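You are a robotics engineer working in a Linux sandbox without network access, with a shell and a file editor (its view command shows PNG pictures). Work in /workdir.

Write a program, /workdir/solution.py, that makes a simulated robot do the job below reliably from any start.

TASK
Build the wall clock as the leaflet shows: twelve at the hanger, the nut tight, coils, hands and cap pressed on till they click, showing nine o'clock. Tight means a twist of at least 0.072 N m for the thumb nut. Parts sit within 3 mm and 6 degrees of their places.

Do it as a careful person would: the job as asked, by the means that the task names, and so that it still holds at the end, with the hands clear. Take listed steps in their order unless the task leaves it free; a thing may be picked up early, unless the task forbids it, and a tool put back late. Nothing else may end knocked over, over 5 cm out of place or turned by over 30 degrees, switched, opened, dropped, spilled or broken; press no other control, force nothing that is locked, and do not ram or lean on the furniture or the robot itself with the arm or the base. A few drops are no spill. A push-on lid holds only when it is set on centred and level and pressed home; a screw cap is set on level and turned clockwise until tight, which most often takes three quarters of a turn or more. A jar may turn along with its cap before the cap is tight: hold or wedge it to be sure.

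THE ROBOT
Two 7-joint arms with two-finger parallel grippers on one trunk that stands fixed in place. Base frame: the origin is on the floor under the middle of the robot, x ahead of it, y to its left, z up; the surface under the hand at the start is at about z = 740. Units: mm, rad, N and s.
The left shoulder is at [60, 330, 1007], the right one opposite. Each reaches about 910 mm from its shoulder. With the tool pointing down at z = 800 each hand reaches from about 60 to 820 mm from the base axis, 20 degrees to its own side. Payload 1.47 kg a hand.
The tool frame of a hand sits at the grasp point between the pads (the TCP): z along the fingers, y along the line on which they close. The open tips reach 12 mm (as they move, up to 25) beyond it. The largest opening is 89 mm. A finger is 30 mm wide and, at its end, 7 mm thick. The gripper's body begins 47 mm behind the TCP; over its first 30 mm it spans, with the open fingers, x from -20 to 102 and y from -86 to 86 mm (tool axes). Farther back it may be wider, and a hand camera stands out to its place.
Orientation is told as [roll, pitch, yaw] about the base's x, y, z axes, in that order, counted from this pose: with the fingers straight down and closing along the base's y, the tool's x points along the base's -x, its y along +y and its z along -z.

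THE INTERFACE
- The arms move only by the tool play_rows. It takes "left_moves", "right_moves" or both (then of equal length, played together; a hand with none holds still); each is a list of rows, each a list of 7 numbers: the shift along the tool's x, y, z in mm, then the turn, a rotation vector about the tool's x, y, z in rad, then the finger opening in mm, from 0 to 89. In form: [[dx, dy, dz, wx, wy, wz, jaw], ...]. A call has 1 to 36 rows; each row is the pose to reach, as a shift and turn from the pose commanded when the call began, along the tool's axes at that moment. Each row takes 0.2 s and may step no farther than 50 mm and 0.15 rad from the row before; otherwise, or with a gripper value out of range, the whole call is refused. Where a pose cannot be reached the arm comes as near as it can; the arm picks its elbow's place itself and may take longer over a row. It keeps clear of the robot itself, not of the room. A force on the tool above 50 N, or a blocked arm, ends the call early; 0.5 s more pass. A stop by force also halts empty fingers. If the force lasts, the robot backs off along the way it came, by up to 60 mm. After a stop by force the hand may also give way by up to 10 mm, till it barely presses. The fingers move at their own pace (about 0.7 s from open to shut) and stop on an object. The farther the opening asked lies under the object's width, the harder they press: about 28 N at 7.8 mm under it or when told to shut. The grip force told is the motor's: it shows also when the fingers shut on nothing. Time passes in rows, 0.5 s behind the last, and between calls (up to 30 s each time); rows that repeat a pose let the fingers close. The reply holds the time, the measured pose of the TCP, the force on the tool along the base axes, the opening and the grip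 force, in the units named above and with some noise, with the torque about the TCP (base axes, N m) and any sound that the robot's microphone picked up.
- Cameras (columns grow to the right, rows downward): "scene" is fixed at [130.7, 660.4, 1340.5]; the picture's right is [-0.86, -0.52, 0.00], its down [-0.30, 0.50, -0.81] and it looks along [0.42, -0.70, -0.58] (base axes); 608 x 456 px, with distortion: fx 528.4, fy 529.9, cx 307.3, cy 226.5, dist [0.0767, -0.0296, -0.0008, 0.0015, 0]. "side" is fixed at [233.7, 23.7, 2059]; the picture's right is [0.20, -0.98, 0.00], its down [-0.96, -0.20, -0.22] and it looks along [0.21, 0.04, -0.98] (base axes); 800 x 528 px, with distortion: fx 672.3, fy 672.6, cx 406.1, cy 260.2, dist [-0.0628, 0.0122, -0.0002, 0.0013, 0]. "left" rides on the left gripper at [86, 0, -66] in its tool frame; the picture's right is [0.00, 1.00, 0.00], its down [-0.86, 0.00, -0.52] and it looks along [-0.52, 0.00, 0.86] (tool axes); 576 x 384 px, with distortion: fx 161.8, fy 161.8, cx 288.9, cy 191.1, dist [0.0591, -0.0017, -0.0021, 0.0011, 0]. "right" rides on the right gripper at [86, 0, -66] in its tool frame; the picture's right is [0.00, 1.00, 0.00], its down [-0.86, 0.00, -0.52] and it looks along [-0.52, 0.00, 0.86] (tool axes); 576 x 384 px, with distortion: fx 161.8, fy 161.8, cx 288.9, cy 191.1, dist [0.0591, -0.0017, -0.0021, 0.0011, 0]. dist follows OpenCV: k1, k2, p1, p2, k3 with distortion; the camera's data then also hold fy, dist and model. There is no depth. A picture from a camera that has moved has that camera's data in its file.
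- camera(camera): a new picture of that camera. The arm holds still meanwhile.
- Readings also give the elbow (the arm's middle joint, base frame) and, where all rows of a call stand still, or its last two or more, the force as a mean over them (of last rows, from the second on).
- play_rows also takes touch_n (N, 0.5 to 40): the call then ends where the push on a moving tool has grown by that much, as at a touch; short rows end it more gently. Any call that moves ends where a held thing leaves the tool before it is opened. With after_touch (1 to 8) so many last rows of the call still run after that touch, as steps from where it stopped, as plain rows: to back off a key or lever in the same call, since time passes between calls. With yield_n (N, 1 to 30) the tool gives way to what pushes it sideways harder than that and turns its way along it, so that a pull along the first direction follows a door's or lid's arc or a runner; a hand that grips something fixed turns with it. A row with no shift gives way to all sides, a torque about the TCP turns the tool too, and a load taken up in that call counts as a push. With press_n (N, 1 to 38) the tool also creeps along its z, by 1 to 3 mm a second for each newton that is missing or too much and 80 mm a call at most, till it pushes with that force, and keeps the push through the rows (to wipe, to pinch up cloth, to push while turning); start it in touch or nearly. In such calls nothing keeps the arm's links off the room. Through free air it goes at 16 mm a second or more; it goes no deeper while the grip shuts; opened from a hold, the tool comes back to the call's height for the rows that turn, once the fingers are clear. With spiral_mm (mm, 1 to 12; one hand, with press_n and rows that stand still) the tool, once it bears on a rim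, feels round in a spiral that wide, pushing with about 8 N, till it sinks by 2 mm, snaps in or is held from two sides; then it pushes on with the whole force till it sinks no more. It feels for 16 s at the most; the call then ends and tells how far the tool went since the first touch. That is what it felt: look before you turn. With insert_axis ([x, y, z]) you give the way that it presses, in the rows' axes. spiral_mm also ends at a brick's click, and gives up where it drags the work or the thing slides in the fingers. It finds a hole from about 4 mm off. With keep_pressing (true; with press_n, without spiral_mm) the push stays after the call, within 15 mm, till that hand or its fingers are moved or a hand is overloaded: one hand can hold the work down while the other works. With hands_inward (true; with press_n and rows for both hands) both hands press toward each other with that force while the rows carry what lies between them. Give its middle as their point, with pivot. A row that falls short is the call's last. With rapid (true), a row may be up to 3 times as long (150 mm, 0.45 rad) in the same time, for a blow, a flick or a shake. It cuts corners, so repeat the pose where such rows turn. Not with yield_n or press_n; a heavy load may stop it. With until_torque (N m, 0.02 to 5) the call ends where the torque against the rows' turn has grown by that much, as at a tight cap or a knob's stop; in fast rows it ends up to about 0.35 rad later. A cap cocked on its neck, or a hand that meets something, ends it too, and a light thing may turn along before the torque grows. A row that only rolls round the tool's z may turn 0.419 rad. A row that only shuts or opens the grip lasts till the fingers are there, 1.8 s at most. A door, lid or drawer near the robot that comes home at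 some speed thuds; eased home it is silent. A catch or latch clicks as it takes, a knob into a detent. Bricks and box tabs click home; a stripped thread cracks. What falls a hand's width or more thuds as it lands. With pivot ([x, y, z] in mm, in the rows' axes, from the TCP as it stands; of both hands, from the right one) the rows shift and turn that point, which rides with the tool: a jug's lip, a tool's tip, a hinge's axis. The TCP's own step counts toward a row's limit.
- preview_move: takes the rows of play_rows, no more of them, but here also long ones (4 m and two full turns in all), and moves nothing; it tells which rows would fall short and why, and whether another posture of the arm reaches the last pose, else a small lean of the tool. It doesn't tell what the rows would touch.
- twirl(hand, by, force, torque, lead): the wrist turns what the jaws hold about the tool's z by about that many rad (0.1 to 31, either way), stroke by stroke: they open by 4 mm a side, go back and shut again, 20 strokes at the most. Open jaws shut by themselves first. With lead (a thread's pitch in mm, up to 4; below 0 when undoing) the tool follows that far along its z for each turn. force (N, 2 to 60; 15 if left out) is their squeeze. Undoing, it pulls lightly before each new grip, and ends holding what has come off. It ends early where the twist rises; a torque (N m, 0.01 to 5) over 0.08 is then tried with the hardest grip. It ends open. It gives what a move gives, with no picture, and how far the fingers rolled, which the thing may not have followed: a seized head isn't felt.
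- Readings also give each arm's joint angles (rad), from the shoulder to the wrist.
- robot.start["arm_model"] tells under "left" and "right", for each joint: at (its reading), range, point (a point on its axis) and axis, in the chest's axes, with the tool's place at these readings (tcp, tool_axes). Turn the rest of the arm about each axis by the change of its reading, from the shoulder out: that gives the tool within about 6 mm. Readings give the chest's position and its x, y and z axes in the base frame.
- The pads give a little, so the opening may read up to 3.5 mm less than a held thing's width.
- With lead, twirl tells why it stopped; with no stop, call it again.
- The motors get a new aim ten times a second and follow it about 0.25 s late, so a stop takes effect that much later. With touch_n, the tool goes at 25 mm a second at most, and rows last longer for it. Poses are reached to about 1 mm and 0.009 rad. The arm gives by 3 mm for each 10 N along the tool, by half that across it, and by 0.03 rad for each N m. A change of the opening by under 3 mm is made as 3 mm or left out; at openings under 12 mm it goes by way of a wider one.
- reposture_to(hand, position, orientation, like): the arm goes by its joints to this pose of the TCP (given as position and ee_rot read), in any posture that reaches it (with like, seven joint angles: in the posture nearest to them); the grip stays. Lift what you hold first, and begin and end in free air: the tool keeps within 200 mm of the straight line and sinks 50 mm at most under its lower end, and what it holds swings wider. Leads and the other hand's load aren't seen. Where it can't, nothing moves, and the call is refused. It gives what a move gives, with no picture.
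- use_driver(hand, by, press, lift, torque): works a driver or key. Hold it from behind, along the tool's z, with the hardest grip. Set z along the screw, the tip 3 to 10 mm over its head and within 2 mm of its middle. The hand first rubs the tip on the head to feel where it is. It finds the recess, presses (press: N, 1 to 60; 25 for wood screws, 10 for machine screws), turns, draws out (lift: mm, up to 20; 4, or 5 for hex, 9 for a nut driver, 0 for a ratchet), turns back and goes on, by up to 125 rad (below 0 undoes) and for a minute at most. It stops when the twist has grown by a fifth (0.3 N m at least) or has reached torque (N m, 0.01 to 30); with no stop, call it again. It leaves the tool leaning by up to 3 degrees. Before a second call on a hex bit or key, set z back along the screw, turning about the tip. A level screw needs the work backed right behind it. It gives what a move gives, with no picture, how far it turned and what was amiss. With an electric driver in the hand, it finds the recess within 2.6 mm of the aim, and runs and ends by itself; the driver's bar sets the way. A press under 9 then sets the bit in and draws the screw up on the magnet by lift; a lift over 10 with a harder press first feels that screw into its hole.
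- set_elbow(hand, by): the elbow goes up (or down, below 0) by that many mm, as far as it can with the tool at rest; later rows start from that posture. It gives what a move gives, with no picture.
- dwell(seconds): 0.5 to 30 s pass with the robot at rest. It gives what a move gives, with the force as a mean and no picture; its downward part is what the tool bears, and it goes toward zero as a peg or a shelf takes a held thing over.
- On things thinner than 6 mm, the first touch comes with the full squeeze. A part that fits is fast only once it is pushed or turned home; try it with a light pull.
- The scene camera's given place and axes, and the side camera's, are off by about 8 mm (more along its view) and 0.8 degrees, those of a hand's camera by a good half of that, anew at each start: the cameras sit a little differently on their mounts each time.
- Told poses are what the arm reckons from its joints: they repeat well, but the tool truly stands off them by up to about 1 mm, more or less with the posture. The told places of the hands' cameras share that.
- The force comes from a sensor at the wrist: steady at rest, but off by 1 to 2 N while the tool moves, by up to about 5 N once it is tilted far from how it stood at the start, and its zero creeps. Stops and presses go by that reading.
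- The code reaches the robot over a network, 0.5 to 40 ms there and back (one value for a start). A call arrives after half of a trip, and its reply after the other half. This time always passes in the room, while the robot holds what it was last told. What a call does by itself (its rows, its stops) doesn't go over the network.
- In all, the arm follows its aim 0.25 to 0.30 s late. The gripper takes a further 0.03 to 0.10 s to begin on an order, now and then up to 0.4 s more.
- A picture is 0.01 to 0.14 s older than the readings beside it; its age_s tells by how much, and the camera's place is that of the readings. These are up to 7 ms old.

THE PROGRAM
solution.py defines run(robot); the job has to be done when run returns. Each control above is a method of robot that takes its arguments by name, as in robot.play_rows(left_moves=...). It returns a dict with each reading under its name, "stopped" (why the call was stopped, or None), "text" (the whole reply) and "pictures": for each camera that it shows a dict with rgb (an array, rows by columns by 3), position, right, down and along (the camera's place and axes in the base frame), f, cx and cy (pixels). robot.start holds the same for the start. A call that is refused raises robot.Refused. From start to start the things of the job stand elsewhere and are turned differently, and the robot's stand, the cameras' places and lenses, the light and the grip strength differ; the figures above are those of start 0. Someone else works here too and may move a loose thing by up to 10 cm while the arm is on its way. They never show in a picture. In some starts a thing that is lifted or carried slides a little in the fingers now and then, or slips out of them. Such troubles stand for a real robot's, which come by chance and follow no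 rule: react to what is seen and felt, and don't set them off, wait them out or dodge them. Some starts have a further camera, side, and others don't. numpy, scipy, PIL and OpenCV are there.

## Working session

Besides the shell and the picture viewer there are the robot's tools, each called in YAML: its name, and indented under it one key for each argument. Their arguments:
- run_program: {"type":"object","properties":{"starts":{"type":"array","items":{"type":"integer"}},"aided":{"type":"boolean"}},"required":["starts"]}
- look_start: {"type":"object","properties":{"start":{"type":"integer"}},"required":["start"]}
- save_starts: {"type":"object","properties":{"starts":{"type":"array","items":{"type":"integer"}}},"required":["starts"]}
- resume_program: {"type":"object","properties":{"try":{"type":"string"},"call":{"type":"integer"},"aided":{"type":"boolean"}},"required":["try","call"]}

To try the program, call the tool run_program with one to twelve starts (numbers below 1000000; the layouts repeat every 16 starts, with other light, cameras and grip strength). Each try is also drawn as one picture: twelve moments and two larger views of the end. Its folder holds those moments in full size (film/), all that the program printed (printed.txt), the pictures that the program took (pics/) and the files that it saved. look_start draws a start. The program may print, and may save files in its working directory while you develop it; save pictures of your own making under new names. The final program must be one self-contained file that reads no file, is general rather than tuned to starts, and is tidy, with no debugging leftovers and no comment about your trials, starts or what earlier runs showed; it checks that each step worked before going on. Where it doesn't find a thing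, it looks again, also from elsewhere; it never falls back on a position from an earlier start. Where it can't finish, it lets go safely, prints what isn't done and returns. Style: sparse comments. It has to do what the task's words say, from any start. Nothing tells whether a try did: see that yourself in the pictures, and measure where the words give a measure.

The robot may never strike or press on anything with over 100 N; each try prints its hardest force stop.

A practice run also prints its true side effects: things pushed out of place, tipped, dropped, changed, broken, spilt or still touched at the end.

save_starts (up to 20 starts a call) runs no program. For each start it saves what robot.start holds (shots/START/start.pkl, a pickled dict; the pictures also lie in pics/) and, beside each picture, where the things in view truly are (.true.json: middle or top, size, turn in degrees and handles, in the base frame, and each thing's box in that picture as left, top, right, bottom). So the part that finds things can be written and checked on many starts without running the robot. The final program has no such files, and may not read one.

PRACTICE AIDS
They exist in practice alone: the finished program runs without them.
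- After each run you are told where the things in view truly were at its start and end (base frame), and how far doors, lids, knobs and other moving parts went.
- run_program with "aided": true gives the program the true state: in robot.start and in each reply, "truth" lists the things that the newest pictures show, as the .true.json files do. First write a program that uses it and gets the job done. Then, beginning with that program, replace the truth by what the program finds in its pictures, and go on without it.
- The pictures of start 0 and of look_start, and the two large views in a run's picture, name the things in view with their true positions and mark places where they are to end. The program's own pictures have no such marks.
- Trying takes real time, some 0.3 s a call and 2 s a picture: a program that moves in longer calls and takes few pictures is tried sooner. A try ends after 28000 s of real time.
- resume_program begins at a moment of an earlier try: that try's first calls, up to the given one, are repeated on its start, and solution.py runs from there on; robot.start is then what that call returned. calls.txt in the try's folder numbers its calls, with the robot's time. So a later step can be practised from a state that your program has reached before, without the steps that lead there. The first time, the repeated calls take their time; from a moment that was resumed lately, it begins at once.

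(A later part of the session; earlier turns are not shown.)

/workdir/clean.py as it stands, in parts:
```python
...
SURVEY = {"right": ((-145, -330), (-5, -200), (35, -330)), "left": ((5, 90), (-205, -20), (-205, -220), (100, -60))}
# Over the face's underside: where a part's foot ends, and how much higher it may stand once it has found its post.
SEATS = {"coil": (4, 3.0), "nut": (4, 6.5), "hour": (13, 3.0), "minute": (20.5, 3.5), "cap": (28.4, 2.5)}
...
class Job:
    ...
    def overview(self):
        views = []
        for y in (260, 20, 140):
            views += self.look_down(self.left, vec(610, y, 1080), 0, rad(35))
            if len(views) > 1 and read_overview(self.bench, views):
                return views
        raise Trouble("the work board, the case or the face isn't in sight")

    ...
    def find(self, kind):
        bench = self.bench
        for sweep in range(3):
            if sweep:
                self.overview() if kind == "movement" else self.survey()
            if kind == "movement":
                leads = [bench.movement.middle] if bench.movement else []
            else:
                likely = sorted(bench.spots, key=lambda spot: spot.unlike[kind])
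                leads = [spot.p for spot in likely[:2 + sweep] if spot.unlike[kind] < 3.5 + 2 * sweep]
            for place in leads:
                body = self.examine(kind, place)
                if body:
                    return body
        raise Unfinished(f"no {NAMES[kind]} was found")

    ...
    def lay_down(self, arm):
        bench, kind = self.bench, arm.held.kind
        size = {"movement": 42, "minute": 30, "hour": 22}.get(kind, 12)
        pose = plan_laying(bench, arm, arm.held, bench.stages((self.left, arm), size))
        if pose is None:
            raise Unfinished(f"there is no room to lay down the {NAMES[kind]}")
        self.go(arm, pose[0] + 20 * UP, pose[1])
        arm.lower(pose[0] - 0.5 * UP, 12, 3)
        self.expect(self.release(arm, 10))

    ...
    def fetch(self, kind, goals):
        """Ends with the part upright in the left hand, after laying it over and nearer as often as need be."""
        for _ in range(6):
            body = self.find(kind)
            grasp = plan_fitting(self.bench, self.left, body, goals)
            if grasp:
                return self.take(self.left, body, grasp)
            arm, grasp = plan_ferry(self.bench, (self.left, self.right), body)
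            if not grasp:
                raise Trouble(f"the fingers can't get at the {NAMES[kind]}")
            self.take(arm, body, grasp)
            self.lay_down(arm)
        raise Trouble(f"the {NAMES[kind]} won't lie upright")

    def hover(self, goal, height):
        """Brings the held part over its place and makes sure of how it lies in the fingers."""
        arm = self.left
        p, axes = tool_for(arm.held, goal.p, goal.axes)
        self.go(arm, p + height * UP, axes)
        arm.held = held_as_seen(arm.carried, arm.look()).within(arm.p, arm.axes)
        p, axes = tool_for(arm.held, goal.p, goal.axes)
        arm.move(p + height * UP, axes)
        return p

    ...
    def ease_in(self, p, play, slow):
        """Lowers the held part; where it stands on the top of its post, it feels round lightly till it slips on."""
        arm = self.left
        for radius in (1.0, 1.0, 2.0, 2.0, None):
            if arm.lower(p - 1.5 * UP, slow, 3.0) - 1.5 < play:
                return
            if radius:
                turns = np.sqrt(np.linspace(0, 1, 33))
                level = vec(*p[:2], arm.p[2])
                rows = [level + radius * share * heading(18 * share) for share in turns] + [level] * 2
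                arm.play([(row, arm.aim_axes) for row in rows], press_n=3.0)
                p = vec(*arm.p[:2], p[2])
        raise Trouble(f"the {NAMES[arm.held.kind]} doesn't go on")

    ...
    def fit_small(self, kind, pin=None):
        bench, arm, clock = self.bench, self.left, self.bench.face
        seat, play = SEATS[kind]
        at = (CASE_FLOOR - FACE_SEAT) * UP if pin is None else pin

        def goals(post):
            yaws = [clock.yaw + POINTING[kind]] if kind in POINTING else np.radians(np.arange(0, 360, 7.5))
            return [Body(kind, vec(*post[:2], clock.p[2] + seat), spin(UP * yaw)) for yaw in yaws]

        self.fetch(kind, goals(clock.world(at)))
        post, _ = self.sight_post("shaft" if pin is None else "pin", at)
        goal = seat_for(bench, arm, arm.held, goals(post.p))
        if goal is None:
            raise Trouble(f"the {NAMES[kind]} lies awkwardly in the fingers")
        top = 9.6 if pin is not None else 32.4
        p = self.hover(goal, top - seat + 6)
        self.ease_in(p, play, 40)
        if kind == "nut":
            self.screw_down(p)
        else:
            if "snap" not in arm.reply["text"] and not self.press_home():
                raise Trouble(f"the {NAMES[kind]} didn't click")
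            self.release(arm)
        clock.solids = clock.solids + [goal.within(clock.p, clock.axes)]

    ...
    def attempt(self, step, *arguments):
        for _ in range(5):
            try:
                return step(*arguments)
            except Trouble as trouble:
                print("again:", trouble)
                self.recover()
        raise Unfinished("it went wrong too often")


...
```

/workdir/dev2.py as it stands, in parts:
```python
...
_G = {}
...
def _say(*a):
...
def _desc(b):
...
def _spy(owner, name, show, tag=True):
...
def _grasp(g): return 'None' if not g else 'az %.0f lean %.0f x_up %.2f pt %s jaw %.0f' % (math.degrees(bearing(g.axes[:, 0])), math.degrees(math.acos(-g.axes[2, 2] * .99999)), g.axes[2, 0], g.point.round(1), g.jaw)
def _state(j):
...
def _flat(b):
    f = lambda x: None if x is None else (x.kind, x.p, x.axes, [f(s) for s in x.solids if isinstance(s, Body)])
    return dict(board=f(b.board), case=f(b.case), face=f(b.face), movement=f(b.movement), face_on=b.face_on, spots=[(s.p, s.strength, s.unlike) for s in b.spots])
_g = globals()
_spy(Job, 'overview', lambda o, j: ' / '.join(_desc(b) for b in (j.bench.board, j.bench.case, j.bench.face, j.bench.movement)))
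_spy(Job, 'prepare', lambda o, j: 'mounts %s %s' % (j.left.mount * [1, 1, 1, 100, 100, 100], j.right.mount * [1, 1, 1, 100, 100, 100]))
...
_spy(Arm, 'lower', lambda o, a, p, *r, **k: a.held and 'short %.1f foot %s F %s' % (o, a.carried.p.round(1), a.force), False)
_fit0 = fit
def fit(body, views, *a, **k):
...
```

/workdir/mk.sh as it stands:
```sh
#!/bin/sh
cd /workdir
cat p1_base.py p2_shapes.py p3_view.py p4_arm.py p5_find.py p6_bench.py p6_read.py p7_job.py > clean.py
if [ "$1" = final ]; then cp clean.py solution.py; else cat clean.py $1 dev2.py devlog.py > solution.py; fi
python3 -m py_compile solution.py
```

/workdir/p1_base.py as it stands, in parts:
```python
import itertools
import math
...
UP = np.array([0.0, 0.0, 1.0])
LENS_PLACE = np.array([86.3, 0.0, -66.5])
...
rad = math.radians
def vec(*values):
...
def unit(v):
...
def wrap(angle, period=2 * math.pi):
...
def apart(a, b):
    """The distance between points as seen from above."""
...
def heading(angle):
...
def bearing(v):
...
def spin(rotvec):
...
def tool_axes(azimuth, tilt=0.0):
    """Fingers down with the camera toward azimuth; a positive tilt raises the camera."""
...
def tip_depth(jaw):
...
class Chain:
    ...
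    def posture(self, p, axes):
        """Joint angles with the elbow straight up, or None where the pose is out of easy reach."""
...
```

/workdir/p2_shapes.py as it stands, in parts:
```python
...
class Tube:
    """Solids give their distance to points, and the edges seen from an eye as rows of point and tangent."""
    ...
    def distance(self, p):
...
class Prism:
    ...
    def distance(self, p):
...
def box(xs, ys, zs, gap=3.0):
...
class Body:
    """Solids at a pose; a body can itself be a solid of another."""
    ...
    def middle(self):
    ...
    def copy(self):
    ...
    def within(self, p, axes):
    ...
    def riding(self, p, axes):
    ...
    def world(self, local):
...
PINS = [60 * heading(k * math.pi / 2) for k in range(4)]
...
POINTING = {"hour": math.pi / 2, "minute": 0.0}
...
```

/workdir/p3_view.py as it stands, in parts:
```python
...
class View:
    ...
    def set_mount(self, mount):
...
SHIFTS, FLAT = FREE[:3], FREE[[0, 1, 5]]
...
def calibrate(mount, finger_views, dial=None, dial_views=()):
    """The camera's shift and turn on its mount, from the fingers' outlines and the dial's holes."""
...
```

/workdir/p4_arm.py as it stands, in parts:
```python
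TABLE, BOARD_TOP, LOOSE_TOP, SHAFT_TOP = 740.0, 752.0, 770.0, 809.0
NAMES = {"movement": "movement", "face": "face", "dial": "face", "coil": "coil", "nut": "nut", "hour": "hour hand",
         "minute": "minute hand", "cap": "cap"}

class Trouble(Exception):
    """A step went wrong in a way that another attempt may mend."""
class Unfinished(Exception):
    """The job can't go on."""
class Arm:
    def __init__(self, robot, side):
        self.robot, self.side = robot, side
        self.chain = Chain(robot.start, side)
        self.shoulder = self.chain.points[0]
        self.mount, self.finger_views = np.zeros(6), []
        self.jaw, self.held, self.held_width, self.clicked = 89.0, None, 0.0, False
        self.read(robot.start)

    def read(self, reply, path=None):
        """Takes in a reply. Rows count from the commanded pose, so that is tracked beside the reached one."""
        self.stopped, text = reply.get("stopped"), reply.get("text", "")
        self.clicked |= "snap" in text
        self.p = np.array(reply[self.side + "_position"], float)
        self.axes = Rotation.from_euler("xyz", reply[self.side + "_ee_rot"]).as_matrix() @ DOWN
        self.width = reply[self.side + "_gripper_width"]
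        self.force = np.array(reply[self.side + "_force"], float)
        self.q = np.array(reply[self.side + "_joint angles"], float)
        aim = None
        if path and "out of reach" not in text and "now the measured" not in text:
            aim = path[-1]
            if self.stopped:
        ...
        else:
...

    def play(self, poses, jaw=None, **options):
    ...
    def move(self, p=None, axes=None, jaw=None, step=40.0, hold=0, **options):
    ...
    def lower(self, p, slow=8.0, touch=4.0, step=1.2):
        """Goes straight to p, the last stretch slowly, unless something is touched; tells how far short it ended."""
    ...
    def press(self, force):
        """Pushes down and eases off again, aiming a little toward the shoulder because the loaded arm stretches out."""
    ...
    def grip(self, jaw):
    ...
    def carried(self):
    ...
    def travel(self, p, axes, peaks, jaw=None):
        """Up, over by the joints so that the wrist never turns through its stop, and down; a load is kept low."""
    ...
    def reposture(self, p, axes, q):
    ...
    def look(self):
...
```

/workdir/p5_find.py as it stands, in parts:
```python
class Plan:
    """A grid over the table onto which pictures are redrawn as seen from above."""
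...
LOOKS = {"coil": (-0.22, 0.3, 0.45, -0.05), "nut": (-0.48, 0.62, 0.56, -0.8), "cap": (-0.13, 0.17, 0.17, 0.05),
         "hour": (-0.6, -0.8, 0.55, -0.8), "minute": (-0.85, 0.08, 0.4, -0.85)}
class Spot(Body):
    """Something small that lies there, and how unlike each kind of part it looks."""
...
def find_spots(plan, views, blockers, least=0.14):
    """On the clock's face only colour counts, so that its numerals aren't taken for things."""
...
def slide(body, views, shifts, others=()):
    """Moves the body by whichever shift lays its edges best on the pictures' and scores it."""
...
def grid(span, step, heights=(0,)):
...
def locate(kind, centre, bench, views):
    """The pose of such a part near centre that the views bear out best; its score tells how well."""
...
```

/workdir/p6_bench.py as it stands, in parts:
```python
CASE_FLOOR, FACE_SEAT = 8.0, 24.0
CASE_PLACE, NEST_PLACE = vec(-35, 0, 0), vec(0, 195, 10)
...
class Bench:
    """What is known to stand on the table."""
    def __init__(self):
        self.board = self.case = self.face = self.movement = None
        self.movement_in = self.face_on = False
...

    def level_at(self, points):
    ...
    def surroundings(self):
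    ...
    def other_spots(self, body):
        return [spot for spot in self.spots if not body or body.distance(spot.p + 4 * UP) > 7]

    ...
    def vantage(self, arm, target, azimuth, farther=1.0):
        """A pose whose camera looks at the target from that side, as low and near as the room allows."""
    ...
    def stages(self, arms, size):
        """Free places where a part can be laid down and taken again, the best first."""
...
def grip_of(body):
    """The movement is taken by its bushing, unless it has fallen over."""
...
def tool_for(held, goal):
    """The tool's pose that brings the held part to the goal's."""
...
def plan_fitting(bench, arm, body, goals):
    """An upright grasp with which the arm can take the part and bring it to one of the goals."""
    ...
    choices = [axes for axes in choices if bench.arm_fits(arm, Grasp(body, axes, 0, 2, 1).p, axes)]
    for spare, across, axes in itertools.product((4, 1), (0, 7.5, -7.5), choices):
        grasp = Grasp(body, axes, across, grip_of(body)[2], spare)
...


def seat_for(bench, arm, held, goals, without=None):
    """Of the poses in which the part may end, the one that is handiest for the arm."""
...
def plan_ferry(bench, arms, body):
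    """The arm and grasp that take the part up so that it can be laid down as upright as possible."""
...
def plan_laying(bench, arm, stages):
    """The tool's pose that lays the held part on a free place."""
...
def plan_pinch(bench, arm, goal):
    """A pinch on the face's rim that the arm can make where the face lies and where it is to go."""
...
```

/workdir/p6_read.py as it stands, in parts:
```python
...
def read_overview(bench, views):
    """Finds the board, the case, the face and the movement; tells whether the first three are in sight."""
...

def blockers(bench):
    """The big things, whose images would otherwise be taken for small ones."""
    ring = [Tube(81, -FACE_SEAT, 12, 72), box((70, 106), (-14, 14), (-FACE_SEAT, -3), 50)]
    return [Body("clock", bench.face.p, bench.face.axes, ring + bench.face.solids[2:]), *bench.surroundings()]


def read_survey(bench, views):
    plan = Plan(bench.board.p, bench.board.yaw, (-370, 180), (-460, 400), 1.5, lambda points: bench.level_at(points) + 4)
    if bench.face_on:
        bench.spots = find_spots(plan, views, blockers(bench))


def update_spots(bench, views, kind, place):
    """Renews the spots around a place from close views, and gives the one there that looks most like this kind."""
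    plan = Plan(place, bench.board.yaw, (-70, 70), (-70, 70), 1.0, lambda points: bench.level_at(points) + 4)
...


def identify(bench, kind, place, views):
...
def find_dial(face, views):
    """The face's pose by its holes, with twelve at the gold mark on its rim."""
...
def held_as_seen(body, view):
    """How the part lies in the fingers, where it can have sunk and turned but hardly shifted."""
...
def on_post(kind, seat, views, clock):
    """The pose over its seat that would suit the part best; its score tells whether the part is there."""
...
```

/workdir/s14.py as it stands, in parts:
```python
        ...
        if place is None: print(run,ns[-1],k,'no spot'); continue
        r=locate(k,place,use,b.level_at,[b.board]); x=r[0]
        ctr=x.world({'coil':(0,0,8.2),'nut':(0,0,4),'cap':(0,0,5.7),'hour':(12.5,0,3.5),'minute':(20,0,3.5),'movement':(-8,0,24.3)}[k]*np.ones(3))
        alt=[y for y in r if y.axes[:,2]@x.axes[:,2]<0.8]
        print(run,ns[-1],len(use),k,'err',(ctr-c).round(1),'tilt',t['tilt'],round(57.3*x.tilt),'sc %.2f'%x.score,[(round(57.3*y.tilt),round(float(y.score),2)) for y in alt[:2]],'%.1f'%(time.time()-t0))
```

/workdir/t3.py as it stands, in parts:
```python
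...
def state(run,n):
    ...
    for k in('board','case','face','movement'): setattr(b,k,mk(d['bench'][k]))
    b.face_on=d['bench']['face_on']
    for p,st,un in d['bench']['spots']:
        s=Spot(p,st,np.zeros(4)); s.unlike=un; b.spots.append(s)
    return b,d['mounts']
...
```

```bash
cd /workdir && cat > fix4.py <<'EOF'
s=open('p6_read.py').read()
a=s.index('def blockers(bench):'); b=s.index('def update_spots')
s=s[:a]+'''def blockers(bench):
    """The big things, whose images would otherwise be taken for small ones."""
    case, face, on = bench.case, bench.face, bench.face_on
    things = [Body("case", case.p, case.axes, [Tube(81, 0, 36, 72 * on), box((70, 106), (-14, 14), (0, 21), 50)]),
              Body("face", face.p, face.axes, face.solids[2:] if on else [Tube(82, -10, 14)])]
    return things + bench.surroundings() + ([bench.movement] if bench.movement else [])


def read_survey(bench, views):
    plan = Plan(bench.board.p, bench.board.yaw, (-370, 180), (-460, 400), 1.5, lambda points: bench.level_at(points) + 4)
    bench.spots = find_spots(plan, views, blockers(bench))


'''+s[b:]
s+='''

def topped(nut, top):
    """The nut looks the same either way up, so it is turned to match the way its top was last known to point."""
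    return nut if nut.axes[:, 2] @ top >= 0 else Body("nut", nut.world(7.5 * UP), nut.axes @ spin(vec(math.pi, 0, 0)))
'''
open('p6_read.py','w').write(s)
s=open('p6_bench.py').read()
s=s.replace("if not body or body.distance(spot.p + 4 * UP) > 7]","if not body or body.distance(spot.p + np.outer((4, 16, 28), UP)).min() > 7]")
s=s.replace("itertools.product((4, 1), (0, 7.5, -7.5), choices)","itertools.product((4, 1), (0,) if body.kind == \"nut\" else (0, 7.5, -7.5), choices)")
open('p6_bench.py','w').write(s)
s=open('p4_arm.py').read()
s=s.replace("self.clicked = 89.0","self.fastened = 89.0").replace('self.clicked |= "snap" in text','self.fastened |= "snap" in text or "rose to the torque" in text').replace('self.clicked |=','self.fastened |=')
open('p4_arm.py','w').write(s)
EOF
python3 fix4.py; grep -n "clicked\|fastened" p4_arm.py
cat > p7_job.py <<'EOF'


PARKED = {"left": vec(300, 380, 1000), "right": vec(300, -330, 1000)}
SURVEY = {"right": ((-145, -330), (-5, -200), (35, -330)), "left": ((5, 90), (-205, -20), (-205, -220), (100, -60))}
FARTHER_SURVEY = {"right": ((-250, -420), (-60, -120)), "left": ((-190, 190), (60, 260), (-150, 400), (50, 420))}
# Over the face's underside: where a part's foot ends, and how much higher it may stand once it has found its post.
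SEATS = {"coil": (4, 3.0), "nut": (4, 6.8), "hour": (13, 3.0), "minute": (20.5, 3.5), "cap": (28.4, 2.5)}
# For a push with the finger tips: their opening, and the height of the part.
PUSHES = {"coil": (2, 16.4), "hour": (7.5, 6.8), "minute": (5.5, 6.7), "cap": (2, 11.5)}
SHAFT_PLACE = (CASE_FLOOR - FACE_SEAT) * UP


class Job:
    def __init__(self, robot):
        self.robot, self.bench = robot, Bench()
        self.left, self.right = Arm(robot, "left"), Arm(robot, "right")
        self.busy, self.offered, self.nut_top, self.misses = None, False, UP, []

    def go(self, arm, p, axes, jaw=None):
        if self.busy not in (None, arm):
            self.park(self.busy)
        self.busy = arm
        arm.travel(p, axes, self.bench.peaks(), jaw)

    def park(self, arm):
        arm.travel(PARKED[arm.side], tool_axes(0), self.bench.peaks())

    def nearer(self, place):
        left, right = (apart(place, arm.shoulder) for arm in (self.left, self.right))
        return self.left if left < max(700, right + 20) else self.right

    def look_around(self, arm, target, count, offset=0.0, farther=1.0):
        outward = bearing(target - arm.shoulder)
        sides = outward + (np.arange(count) + 0.5 + offset) * 2 * math.pi / count - math.pi
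        poses = [pose for pose in (self.bench.vantage(arm, target, side, farther) for side in sides) if pose]
        poses.sort(key=lambda pose: wrap(bearing(pose[1][:, 0]) - outward), reverse=wrap(bearing(arm.axes[:, 0]) - outward) > 0)
        views = []
        for p, axes in poses if len(poses) > 1 else ():
            self.go(arm, p, axes, 89)
            views.append(arm.look())
        return views

    def look_down(self, arm, eye, azimuth, tilt=0.0):
        for turn in (0, 30, -30, 60, -60, 100, -100):
            axes = tool_axes(azimuth + rad(turn), tilt)
            if arm.chain.posture(eye - axes @ LENS_PLACE, axes) is not None:
                self.go(arm, eye - axes @ LENS_PLACE, axes, 89)
                return [arm.look()]
        return []

    def prepare(self):
        for arm in (self.right, self.left):
            arm.reposture(PARKED[arm.side], tool_axes(0), arm.chain.posture(PARKED[arm.side], tool_axes(0)))
        views = self.overview()
        for arm, aside in ((self.right, -440), (self.left, 380)):
            self.go(arm, vec(500, self.bench.board.p[1] + aside, 830), tool_axes(0), 89)
            arm.finger_views = [arm.look()]
            arm.grip(30)
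            arm.finger_views.append(arm.look())
            arm.grip(89)
            arm.mount = calibrate(arm.mount, arm.finger_views)
        for view in views:
            view.set_mount(self.left.mount)
        read_overview(self.bench, views)
        self.sight_face(recalibrate=True)
        self.survey()
        return True

    def overview(self):
        views = []
        for y in (260, 20, 140):
            views += self.look_down(self.left, vec(610, y, 1080), 0, rad(35))
            if len(views) > 1 and read_overview(self.bench, views):
                return views
        raise Trouble("the work board, the case or the face isn't in sight")

    def survey(self, wide=False):
        views = []
        for arm in (self.left, self.right) if self.busy is self.left else (self.right, self.left):
            for x, y in SURVEY[arm.side] + FARTHER_SURVEY[arm.side] * wide:
                views += self.look_down(arm, self.bench.board.world(vec(x, y, 200)), rad(70 if arm is self.left else -80))
        read_survey(self.bench, views)

    def confirm(self, body, least):
        if body.score < least:
            self.overview()
            raise Trouble(f"the {NAMES[body.kind]} isn't where it was seen")

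    def sight_face(self, recalibrate=False):
        arm, face = self.left, self.bench.face
        views = self.look_around(arm, face.world(4 * UP), 4, farther=1.25)
        dial = find_dial(face, views) if views else Body("dial", face.p)
        self.confirm(dial, 0.35)
        if recalibrate and dial.tilt < rad(3):
            level = min((TABLE, BOARD_TOP, BOARD_TOP + NEST_PLACE[2]), key=lambda level: abs(level - dial.p[2]))
            dial = Body("dial", vec(*dial.p[:2], level), spin(UP * dial.yaw))
            arm.mount = calibrate(arm.mount, arm.finger_views, dial, views)
            fit(dial, views, (1.5, 1, 0.8))
        face.p, face.axes = dial.p, dial.axes

    def sight_case(self):
        case, others = self.bench.case, [self.bench.movement] if self.bench.movement else []
        views = self.look_around(self.left, case.p + 20 * UP, 4, farther=1.15)
        self.confirm(fit(slide(case, views, grid(8, 1), others), views, freedom=FLAT, others=others), 0.3)
        return views

    def sight_post(self, pin):
        """Measures where the clock stands and, more finely, one of its pins or else its shaft."""
        clock = self.bench.face
        views = self.look_around(self.left, clock.world(22 * UP if pin is None else pin + 8 * UP), 3)
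        self.confirm(fit(slide(clock, views, grid(5, 1)), views, (2.5, 1.5, 1), FLAT), 0.25)
        post = Body("shaft", clock.world(SHAFT_PLACE)) if pin is None else Body("pin", clock.world(pin))
        return fit(slide(post, views, grid(1.5, 0.25), [clock]), views, (1.2, 0.8, 0.8), SHIFTS[:2], [clock]), views

    def leads(self, kind, sweep):
        """Places where such a part may lie; those that have led to nothing come last."""
        if kind == "movement":
            return [self.bench.movement.middle] if self.bench.movement else []

        def doubt(spot):
            return spot.unlike[kind] + 2 * sum(missed == kind and apart(spot.p, place) < 15 for missed, place in self.misses)

        likely = sorted((spot for spot in self.bench.spots if spot.unlike[kind] < 4 + 1.5 * sweep), key=doubt)
        return [spot.p for spot in likely[:1 + 2 * sweep]]

    def find(self, kind):
        for sweep in range(4):
            if sweep and kind == "movement":
                self.overview()
            elif sweep:
                self.survey(wide=sweep > 1)
            for place in self.leads(kind, sweep):
                body = self.examine(kind, place)
                if body:
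                    return body
                self.misses.append((kind, place))
        raise Unfinished(f"no {NAMES[kind]} was found")

    def examine(self, kind, place):
        bench, arm, views = self.bench, self.nearer(place), []
        for count, offset, sure in ((4, 0.0, 1.0 if kind == "cap" else 0.46), (3, 0.2, 0.0)):
            target = vec(*place[:2], bench.level_at(place) + 5)
            views += self.look_around(arm, target, count, offset, 1.3 if kind == "movement" else 1.0)
            if views and kind != "movement":
                place = update_spots(bench, views, kind, place)
            if not views or place is None:
                return None
            body = identify(bench, kind, place, views)
            if body and body.score > sure:
                if kind == "movement":
                    bench.movement = body
                return body
        return None

    def seize(self, arm, body, p, axes, jaw, width):
        """Comes down on the part, looking once more that it is still there, and shuts the fingers."""
        closing, name = axes[:, 1], NAMES[body.kind]
        rise = unit(UP - closing * closing[2])
        self.go(arm, p + (36 if body.kind == "movement" else 24) * rise, axes, jaw)
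        check = fit(body.copy(), [arm.look()], (2, 1.2, 0.8), SHIFTS[:2])
        if check.score < (0.1 if body.kind == "cap" else 0.2) or np.linalg.norm(check.p - body.p) > 2.5:
            raise Trouble(f"the {name} has moved")
        if arm.lower(p) > 2.5:
            self.misses.append((body.kind, body.middle))
            raise Trouble(f"something is in the way of the fingers at the {name}")
        if arm.stopped:
            arm.move(arm.p + 0.7 * rise)
        arm.grip(0)
        if abs(arm.width - width) > 2.5:
            arm.grip(jaw)
            raise Trouble(f"the grip missed the {name}")
        arm.held, arm.held_width = body.within(arm.p, arm.axes), arm.width
        return rise

    def grasp(self, arm, grasp):
        rise = self.seize(arm, grasp.body, grasp.p, grasp.axes, grasp.jaw, grasp.width)
        arm.held.p[1] -= arm.held.world(grip_of(grasp.body)[1])[1]
        self.bench.spots = self.bench.other_spots(grasp.body)
        if grasp.body is self.bench.movement:
            self.bench.movement = None
        return rise

    def take(self, arm, grasp):
        rise = self.grasp(arm, grasp)
        arm.move(arm.aim + 20 * rise, step=8)

    def release(self, arm, opening=6.0):
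        body, arm.held = arm.carried, None
        arm.grip(arm.width + opening)
        arm.move(arm.aim + 45 * UP, step=12)
        return body

    def nest(self, yaw):
        return Body("dial", self.bench.board.world(NEST_PLACE), spin(UP * yaw))

    def lay_down(self, arm):
        bench, kind = self.bench, arm.held.kind
        if kind == "dial":
            pose = tool_for(arm.held, self.nest(arm.carried.yaw))
        else:
            pose = plan_laying(bench, arm, bench.stages((self.left, arm), {"movement": 42, "minute": 30, "hour": 22}.get(kind, 12)))
        if pose is None:
            raise Unfinished(f"there is no room to lay down the {NAMES[kind]}")
        self.go(arm, pose[0] + 26 * UP, pose[1])
        arm.lower(pose[0] - 0.5 * UP, 16, 3)
        self.expect(self.release(arm, 10))

    def expect(self, body):
        """Notes about where a part that has left the fingers lies."""
        bench, place = self.bench, vec(*body.middle[:2], self.bench.level_at(body.middle))
        if body.kind == "dial":
            bench.face = Body("face", body.p, body.axes)
        elif body.kind == "movement":
            bench.movement = Body("movement", place, solids=[Tube(45, 0, 56)])
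        else:
            bench.spots.append(Spot(place, LOOKS[body.kind]))
        if body.kind == "nut":
            self.nut_top = body.axes[:, 2]

    def fetch(self, kind, goals, body=None):
        """Ends with the part upright in the left hand, after laying it over and nearer as often as need be."""
        for _ in range(7):
            body = body or self.find(kind)
            body = topped(body, self.nut_top) if kind == "nut" else body
            grasp = plan_fitting(self.bench, self.left, body, goals)
            if grasp:
                return self.take(self.left, grasp)
            arm, grasp = plan_ferry(self.bench, (self.left, self.right), body)
            if not grasp:
                self.misses.append((kind, body.middle))
                raise Trouble(f"the fingers can't get at the {NAMES[kind]}")
            self.take(arm, grasp)
            self.lay_down(arm)
            body = None
        raise Trouble(f"the {NAMES[kind]} won't lie upright")

    def hover(self, goal, height):
        """Brings the held part over its place and makes sure of how it lies in the fingers."""
        arm, self.offered = self.left, True
        p, axes = tool_for(arm.held, goal)
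        self.go(arm, p + height * UP, axes)
        arm.held = held_as_seen(arm.carried, arm.look()).within(arm.p, arm.axes)
        p, axes = tool_for(arm.held, goal)
        arm.move(p + height * UP, axes)
        return p

    def ease_in(self, p, play, slow):
        """Lowers the held part; where it stands on the top of its post, it feels round lightly till it slips on."""
        arm = self.left
        for radius in (1.0, 1.0, 2.0, 2.0, None):
            if arm.lower(p - 1.5 * UP, slow, 3.0) - 1.5 < play:
                return
            if radius:
                level = vec(*p[:2], arm.p[2])
                rows = [level + radius * share * heading(18 * share) for share in np.sqrt(np.linspace(0, 1, 33))] + [level] * 2
                arm.play([(row, arm.aim_axes) for row in rows], press_n=3.0)
                p = vec(*arm.p[:2], p[2])
        raise Trouble(f"the {NAMES[arm.held.kind]} doesn't go on")

    def fit_movement(self):
        bench, views = self.bench, self.sight_case()
        goal = Body("movement", bench.case.p + CASE_FLOOR * UP, bench.case.axes)
        if bench.movement_in:
            bench.movement = seen = fit(goal.copy(), views, others=[bench.case])
            if seen.score > 0.3 and np.linalg.norm(seen.p - goal.p) < 2.5 and seen.tilt < rad(3):
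                return True
            bench.movement_in = False
            self.overview()
        self.fetch("movement", [goal])
        self.ease_in(self.hover(goal, 26), 2.0, 20)
        self.release(self.left, 10)
        bench.movement, bench.movement_in = goal, True
        return False

    def carry_face(self, goal):
        arm, face = self.left, self.bench.face
        self.seize(arm, Body("dial", face.p, face.axes), *plan_pinch(self.bench, arm, goal), 26, 8)
        arm.move(arm.aim + 40 * UP, step=8)
        self.ease_in(self.hover(goal, 46), 2.5, 18)
        self.expect(self.release(arm, 10))

    def fit_face(self):
        bench = self.bench
        self.sight_face()
        face, seat = bench.face, bench.case.p + FACE_SEAT * UP
        if apart(face.p, seat) > 165:
            if not self.offered or self.fit_movement():
                self.carry_face(Body("dial", vec(*bench.movement.p[:2], seat[2]), bench.case.axes))
            return False
        level = abs(face.p[2] - seat[2]) < 2 and face.tilt < rad(1.5)
        if not (level and apart(face.p, seat) < 5 and abs(wrap(face.yaw - bench.case.yaw)) < rad(6)):
            self.carry_face(self.nest(face.yaw))
            return False
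        posts = [Body("pin", pin) for pin in PINS] + [Body("shaft", SHAFT_PLACE)]
        bench.face = Body("face", vec(*face.p[:2], seat[2]), spin(UP * face.yaw), face.solids + posts)
        bench.movement, bench.face_on = None, True
        return True

    def fit_small(self, kind, pin=None):
        bench, arm, clock = self.bench, self.left, self.bench.face
        post, views = self.sight_post(pin)
        seat = vec(*post.p[:2], clock.p[2] + SEATS[kind][0])
        yaws = [clock.yaw + POINTING[kind]] if kind in POINTING else np.radians(np.arange(0, 360, 7.5))
        goals = [Body(kind, seat, spin(UP * yaw)) for yaw in yaws]
        mounted = on_post(kind, seat, views, clock) if self.offered else None
        if not mounted or mounted.score < (0.15 if arm.fastened else 0.35):
            mounted, arm.fastened = None, False
        if arm.fastened and (kind not in POINTING or abs(wrap(mounted.yaw - yaws[0])) < rad(3.5)):
            clock.solids = clock.solids + [Body(kind, seat, mounted.axes).within(clock.p, clock.axes)]
            bench.spots = bench.other_spots(mounted)
            return True
        if mounted and (arm.fastened or kind == "nut" and self.nut_top[2] > 0):
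            self.turn_in_place(mounted, goals)
        else:
            self.fetch(kind, goals, mounted)
            self.put_on(goals, (9.6 if pin is not None else 32.4) + clock.p[2] - seat[2])
        return False

    def put_on(self, goals, post_height):
        arm, kind = self.left, self.left.held.kind
        goal = seat_for(self.bench, arm, arm.held, goals)
        if goal is None:
            raise Trouble(f"the {NAMES[kind]} lies awkwardly in the fingers")
        p = self.hover(goal, post_height + 8)
        self.ease_in(p, SEATS[kind][1], 40)
        if kind == "nut" and arm.p[2] - p[2] < 2.5:
            arm.held = topped(arm.carried, -UP).within(arm.p, arm.axes)
            raise Trouble("the nut slides over the thread, so it is upside down")
        if kind == "nut":
            return self.screw_down(p)
        for force in (22.0, 28.0):
            if not arm.fastened:
                arm.press(force)
        self.release(arm)
        if not arm.fastened:
            self.push_home(goal)

    def push_home(self, goal):
        arm, (jaw, height) = self.left, PUSHES[goal.kind]
        p = goal.p + (height + tip_depth(jaw)) * UP
        arm.move(p + 20 * UP, jaw=jaw, step=10, hold=4)
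        if arm.lower(p - UP, 10) < 5.5:
            arm.press(30.0)
        arm.move(arm.aim + 40 * UP, step=12)

    def screw_down(self, seated):
        arm = self.left
        axes, arm.held = arm.aim_axes, None
        for _ in range(6):
            arm.read(self.robot.twirl(hand=arm.side, by=12.0, force=20.0, torque=0.1, lead=0.8))
            arm.jaw = arm.width
            if arm.fastened:
                break
            arm.move(vec(*seated[:2], max(seated[2], arm.p[2])), axes, step=2)
        self.nut_top = UP if arm.fastened else -UP
        arm.move(arm.aim + 45 * UP, step=12)

    def turn_in_place(self, mounted, goals):
        """Tightens a nut that sits loose on the thread, or sets a clock hand that has clicked on askew."""
        arm, grasp = self.left, plan_fitting(self.bench, self.left, mounted, goals)
        if not grasp:
            raise Trouble(f"the fingers can't get at the {NAMES[mounted.kind]}")
        self.grasp(arm, grasp)
        if mounted.kind == "nut":
            return self.screw_down(tool_for(arm.held, Body("nut", goals[0].p, mounted.axes))[0])
        arm.move(*tool_for(arm.held, Body(mounted.kind, arm.carried.p, goals[0].axes)), hold=2, until_torque=0.3)
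        self.release(arm)

    def recover(self):
        """Lays down what is still held, notes where a lost part fell, and lifts the hand clear."""
        arm, held = self.busy, self.busy and self.busy.held
        if held:
            arm.held = None
            arm.grip(0)
            peaks = self.bench.peaks()
            at_post = (peaks[apart(peaks, arm.p) < 25, 2] > arm.p[2] - 26).any()
            if not arm.fastened and arm.width > (arm.held_width - 2.5 if at_post else 1.2):
                arm.held, arm.held_width = held, arm.width
            else:
                self.expect(held.riding(arm.p, arm.axes))
                arm.grip(arm.width + 8)
        if arm and arm.aim[2] < 880:
            arm.move(arm.aim + 40 * UP, step=10)
        if held and arm.held:
            self.lay_down(arm)
        elif held and held.kind in ("dial", "movement"):
            self.overview()

    def attempt(self, step, *arguments):
        """A step looks whether its part is in place, and tries to put it there if not."""
        self.offered = self.left.fastened = troubled = False
        for _ in range(14):
            try:
                if troubled:
                    self.recover()
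                troubled = False
                if step(*arguments):
                    return
            except (Trouble, self.robot.Refused) as trouble:
                print("Once more, as", trouble)
                troubled = True
        raise Unfinished("it went wrong too often")

    def finish(self):
        for arm in (self.left, self.right):
            if arm.held:
                arm.held = None
                arm.lower(vec(*arm.aim[:2], TABLE + 20), 60, 3)
                arm.grip(arm.width + 10)
                arm.move(arm.aim + 45 * UP, step=12)
        if self.busy:
            with contextlib.suppress(Trouble, self.robot.Refused):
                self.park(self.busy)


def run(robot):
    job = Job(robot)
    steps = [("finding the parts", job.prepare), ("movement", job.fit_movement), ("face", job.fit_face)]
    steps += [("coil", job.fit_small, "coil", pin) for pin in PINS]
    steps += [(NAMES[kind], job.fit_small, kind) for kind in ("nut", "hour", "minute", "cap")]
    try:
        while steps:
            job.attempt(*steps[0][1:])
            steps.pop(0)
        print("The clock is built.")
    except Unfinished as reason:
        print(f"Stopped, as {reason}. Not done:", ", ".join(step[0] for step in steps))
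    job.finish()
EOF
sed -i 's/^import itertools/import contextlib\nimport itertools/' p1_base.py
sed -i 's/^NAMES = {"movement": "movement", "face": "face", "dial": "face", "coil"/NAMES = {"movement": "movement", "case": "case", "face": "face", "dial": "face", "coil"/; s/"nut": "nut", "hour": "hour hand",$/"nut": "nut",/; s/^         "minute": "minute hand"/         "hour": "hour hand", "minute": "minute hand"/' p4_arm.py; head -8 p4_arm.py
cat > fix5.py <<'EOF'
s=open('dev2.py').read()
a=s.index("_spy(Job, 'overview'"); b=s.index("_fit0 = fit")
s=s[:a]+'''_spy(Job, 'overview', lambda o, j: _state(j) or ' / '.join(_desc(b) for b in (j.bench.board, j.bench.case, j.bench.face, j.bench.movement)))
_spy(Job, 'prepare', lambda o, j: 'mounts %s %s' % (j.left.mount * [1, 1, 1, 100, 100, 100], j.right.mount * [1, 1, 1, 100, 100, 100]))
_spy(Job, 'survey', lambda o, j, **k: _state(j) or ' '.join('%s(%d,%d,%d|%.1f)' % (min(s.unlike, key=s.unlike.get), *s.p, min(s.unlike.values())) for s in j.bench.spots))
_spy(Job, 'sight_face', lambda o, j, **k: _state(j) or _desc(j.bench.face))
_spy(Job, 'confirm', lambda o, j, b, l: '%s %.2f' % (b.kind, b.score), False)
_spy(Job, 'sight_case', lambda o, j: _state(j) or _desc(j.bench.case))
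_spy(Job, 'sight_post', lambda o, j, *a: _state(j) or '%s clock %s' % (_desc(o[0]), _desc(j.bench.face)))
_spy(Job, 'examine', lambda o, j, k, p: _state(j) or '%s at %s -> %s' % (k, p.round(), _desc(o)))
_spy(_g, 'locate', lambda o, *a: _desc(o), False)
_spy(_g, 'on_post', lambda o, k, s, *a: '%s rise %.1f' % (_desc(o), o.p[2] - s[2]), False)
_spy(_g, 'plan_fitting', lambda o, *a: _grasp(o), False)
_spy(_g, 'plan_ferry', lambda o, *a: '%s %s' % (o[0] and o[0].side, _grasp(o[1])), False)
_spy(_g, 'plan_laying', lambda o, b, a, s: 'None' if o is None else '%s z_axis %s -> %s' % (o[0].round(1), o[1][:, 2], _desc(a.held.riding(*o))), False)
_spy(_g, 'held_as_seen', lambda o, b, v: 'expected %s seen %s' % (b.p.round(1), _desc(o)), False)
_spy(Job, 'seize', lambda o, j, a, *r: '%s width %.1f' % (a.side, a.width))
_spy(Job, 'hover', lambda o, j, *a: _state(j) or '%s' % o.round(1))
_spy(Job, 'ease_in', lambda o, j, p, *a: 'off %s' % (j.left.p - p).round(1))
_spy(Job, 'push_home', lambda o, j, g: 'fastened %s' % j.left.fastened)
_spy(Job, 'screw_down', lambda o, j, g: 'fastened %s' % j.left.fastened)
_spy(Job, 'turn_in_place', lambda o, j, *a: 'done')
_spy(Job, 'recover', lambda o, j: 'done')
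_spy(Job, 'fit_movement', lambda o, j: '%s %s' % (o, _desc(j.bench.movement)), False)
_spy(Arm, 'press', lambda o, a, f: '%s fastened %s foot %s F %s' % (f, a.fastened, a.held and a.carried.p.round(1), a.force), False)
_spy(Arm, 'lower', lambda o, a, p, *r, **k: a.held and 'short %.1f foot %s F %s' % (o, a.carried.p.round(1), a.force), False)
'''+s[b:]
s=s.replace("face_on=b.face_on, spots=[(s.p, s.strength, s.unlike) for s in b.spots])","face_on=b.face_on, movement_in=b.movement_in, spots=[(s.p, 0, s.unlike) for s in b.spots])")
open('dev2.py','w').write(s)
s=open('t3.py').read()
s=s.replace("s=Spot(p,st,np.zeros(4))","s=Spot(p)").replace("b.face_on=d['bench']['face_on']","b.face_on=d['bench']['face_on']; b.movement_in=d['bench'].get('movement_in',False)")
open('t3.py','w').write(s)
s=open('s14.py').read()
s=s.replace("r=locate(k,place,use,b.level_at,[b.board]); x=r[0]","x=locate(k,place,b,use); r=[locate('nut' if k=='coil' else 'coil',place,b,use)] if k in('coil','nut') else []").replace("alt=[y for y in r if y.axes[:,2]@x.axes[:,2]<0.8]","alt=r")
open('s14.py','w').write(s)
EOF
python3 fix5.py && ./mk.sh && python3 s14.py movement,coil,nut,hour,minute,cap 015_start10 016_start0 016_start2 016_start4 016_start7 2>&1 | cut -c1-150
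```

```text
22:        self.jaw, self.held, self.held_width, self.fastened = 89.0, None, 0.0, False
28:        self.fastened |= "snap" in text or "rose to the torque" in text
143:        self.fastened |= "snap" in reply.get("text", "")


TABLE, BOARD_TOP, LOOSE_TOP, SHAFT_TOP = 740.0, 752.0, 770.0, 809.0
NAMES = {"movement": "movement", "case": "case", "face": "face", "dial": "face", "coil": "coil", "nut": "nut",
         "hour": "hour hand", "minute": "minute hand", "cap": "cap"}


class Trouble(Exception):
015_start10 73 4 movement err [0.5 0.4 0.3] tilt 0 0 sc 0.50 [] 1.7
015_start10 85 4 movement err [0.3 0.4 0.3] tilt 0 0 sc 0.51 [] 1.6
015_start10 106 4 movement err [-0.3  0.5  0.3] tilt 0 0 sc 0.50 [] 1.5
015_start10 164 4 coil err [0.2 0.7 0.2] tilt 0 0 sc 0.60 [(0, 0.4)] 1.4
015_start10 196 4 coil err [-0.4  0.5  0.2] tilt 0 0 sc 0.59 [(0, 0.43)] 2.3
015_start10 224 4 coil err [0.6 0.5 0.2] tilt 0 0 sc 0.57 [(0, 0.4)] 1.5
015_start10 257 4 coil err [0.1 0.1 0.2] tilt 0 0 sc 0.51 [(0, 0.35)] 1.5
015_start10 292 4 coil err [-0.   0.   0.2] tilt 0 0 sc 0.58 [(0, 0.48)] 1.5
015_start10 323 4 nut err [0.5 0.3 0. ] tilt 0 0 sc 0.66 [(177, 0.45)] 1.6
015_start10 365 4 hour err [-0.   0.2  0.5] tilt 0 0 sc 0.59 [] 1.5
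015_start10 386 4 hour err [-0.3 -0.3  0.5] tilt 0 0 sc 0.58 [] 1.5
015_start10 407 4 hour err [-0.   0.7  0.5] tilt 0 0 sc 0.61 [] 1.5
015_start10 446 4 minute err [ 0.2 -0.4  0.5] tilt 0 0 sc 0.59 [] 1.3
015_start10 476 4 minute err [ 0.3 -0.2  0.5] tilt 0 0 sc 0.65 [] 1.4
015_start10 518 4 minute err [ 0.1 -0.3  0.5] tilt 0 0 sc 0.63 [] 1.4
015_start10 546 4 minute err [0.3 0.4 0.5] tilt 0 0 sc 0.58 [] 1.6
015_start10 589 4 cap err [ 0.7 -0.2 -0.3] tilt 0 0 sc 0.36 [] 1.1
015_start10 589 7 cap err [ 0.7 -0.3 -0.3] tilt 0 0 sc 0.38 [] 1.6
015_start10 605 4 cap err [ 0.8 -0.  -0.3] tilt 0 0 sc 0.39 [] 1.1
015_start10 605 7 cap err [ 0.7 -0.1 -0.3] tilt 0 0 sc 0.37 [] 1.6
016_start0 75 4 movement err [0.3 0.2 0.3] tilt 0 0 sc 0.42 [] 1.5
016_start0 96 4 movement err [ 0.3 -0.5  0.3] tilt 0 0 sc 0.48 [] 1.5
016_start0 124 4 movement err [ 0.3 -0.1 -1. ] tilt 146 146 sc 0.56 [] 1.5
016_start0 144 4 movement err [ 0.4 -0.1 -2.1] tilt 146 150 sc 0.27 [] 1.6
016_start0 166 4 movement err [-5.8 -5.7 15.3] tilt 146 0 sc 0.12 [] 1.6
016_start2 65 4 movement err [0.7 0.6 0.3] tilt 0 0 sc 0.48 [] 1.5
016_start2 94 4 movement err [ 0.3 -0.9  0.3] tilt 0 0 sc 0.44 [] 1.5
016_start2 154 4 coil err [-0.   0.5  0.2] tilt 0 0 sc 0.55 [(0, 0.36)] 1.7
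016_start2 185 4 coil err [-0.5  0.   0.2] tilt 0 0 sc 0.59 [(0, 0.4)] 1.6
016_start2 216 4 coil err [-0.5  0.1  0.2] tilt 0 0 sc 0.58 [(0, 0.4)] 1.5
016_start2 248 4 coil err [ 0.1 -0.1  0.2] tilt 0 0 sc 0.59 [(0, 0.35)] 2.5
016_start2 279 4 nut err [ 0.6 -0.1  0. ] tilt 0 0 sc 0.55 [(0, 0.26)] 1.4
016_start2 311 4 hour err [-0.7  0.2  0.5] tilt 0 0 sc 0.54 [] 1.4
016_start2 333 4 hour err [0.2 0.3 0.5] tilt 0 0 sc 0.51 [] 1.5
016_start2 364 4 minute err [-0.6  0.9 -0.8] tilt 25 24 sc 0.52 [] 1.2
016_start2 383 4 minute err [-0.2 -0.3  0.5] tilt 0 0 sc 0.52 [] 1.6
016_start2 413 4 minute err [-0.6 -0.6  0.5] tilt 0 0 sc 0.61 [] 1.6
016_start2 443 4 minute err [-0.1 -0.3  0.5] tilt 0 0 sc 0.59 [] 1.6
016_start2 469 4 minute err [ 0.1 -1.   0.5] tilt 0 0 sc 0.63 [] 1.6
016_start2 559 4 cap err [-0.   0.4 -0. ] tilt 132 135 sc 0.49 [] 1.1
016_start2 559 7 cap err [-0.1  0.3  0.1] tilt 132 135 sc 0.48 [] 1.7
016_start2 573 4 cap err [-0.2  0.4  0.1] tilt 132 135 sc 0.52 [] 1.1
016_start2 573 7 cap err [-0.2  0.4  0.1] tilt 132 135 sc 0.50 [] 1.7
016_start2 587 4 cap err [0.1 0.  0.1] tilt 132 135 sc 0.48 [] 1.1
016_start2 587 7 cap err [-0.4  0.3 -0.1] tilt 132 135 sc 0.44 [] 1.7
016_start2 601 4 cap err [-0.3 -0.3  0.1] tilt 132 135 sc 0.49 [] 1.1
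016_start2 601 7 cap err [-0.3 -0.2  0.1] tilt 132 135 sc 0.49 [] 1.7
016_start4 67 4 movement err [0.3 0.3 0.3] tilt 0 0 sc 0.51 [] 1.5
016_start4 85 4 movement err [-0.5 -0.3  0.3] tilt 0 0 sc 0.47 [] 1.5
016_start4 144 4 coil err [-0.5  0.3  0.2] tilt 0 0 sc 0.56 [(0, 0.42)] 1.4
016_start7 67 4 movement err [-0.4  0.4  0.3] tilt 0 0 sc 0.48 [] 1.5
016_start7 84 4 movement err [-0.6  0.1  0.3] tilt 0 0 sc 0.51 [] 1.5
016_start7 151 4 coil err [0.2 0.9 0.2] tilt 0 0 sc 0.59 [(0, 0.45)] 2.2
016_start7 179 4 coil err [0.1 0.2 0.2] tilt 31 39 sc 0.51 [(25, 0.34)] 2.5
016_start7 200 4 coil err [-0.1  0.3  0.2] tilt 0 0 sc 0.58 [(0, 0.36)] 1.5
016_start7 237 4 coil err [-0.4  0.3  0.2] tilt 0 0 sc 0.45 [(0, 0.31)] 1.4
016_start7 274 coil no spot
016_start7 282 4 coil err [-0.1  0.6  0.2] tilt 0 0 sc 0.52 [(0, 0.38)] 1.0
016_start7 310 4 coil err [0.  0.2 0.2] tilt 0 0 sc 0.63 [(0, 0.43)] 1.4
016_start7 331 4 coil err [-0.1 -0.2  0.2] tilt 0 0 sc 0.61 [(0, 0.4)] 1.4
016_start7 345 coil no spot
016_start7 370 4 coil err [-0.3  0.2  0.2] tilt 0 0 sc 0.53 [(0, 0.3)] 1.5
016_start7 402 4 nut err [-0.1 -0.1  0. ] tilt 180 0 sc 0.63 [(0, 0.28)] 1.5
```

```bash
cd /workdir && cat >> dev2.py <<'EOF'
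_init0 = Job.__init__
def _init(s, r): _init0(s, r); _G['job'] = s
Job.__init__ = _init
_has0 = held_as_seen
def held_as_seen(body, view):
    b = _G['job'].bench; ref = b.face if b.face_on else b.case
    chk = _fit0(ref.copy(), [view], (3, 2, 1.2, 0.8), SHIFTS[:2], [body])
    _say('  refcheck', ref.kind, (chk.p - ref.p).round(1), '%.2f' % chk.score)
    return _has0(body, view)
EOF
./mk.sh
```

```text
(no output)
```

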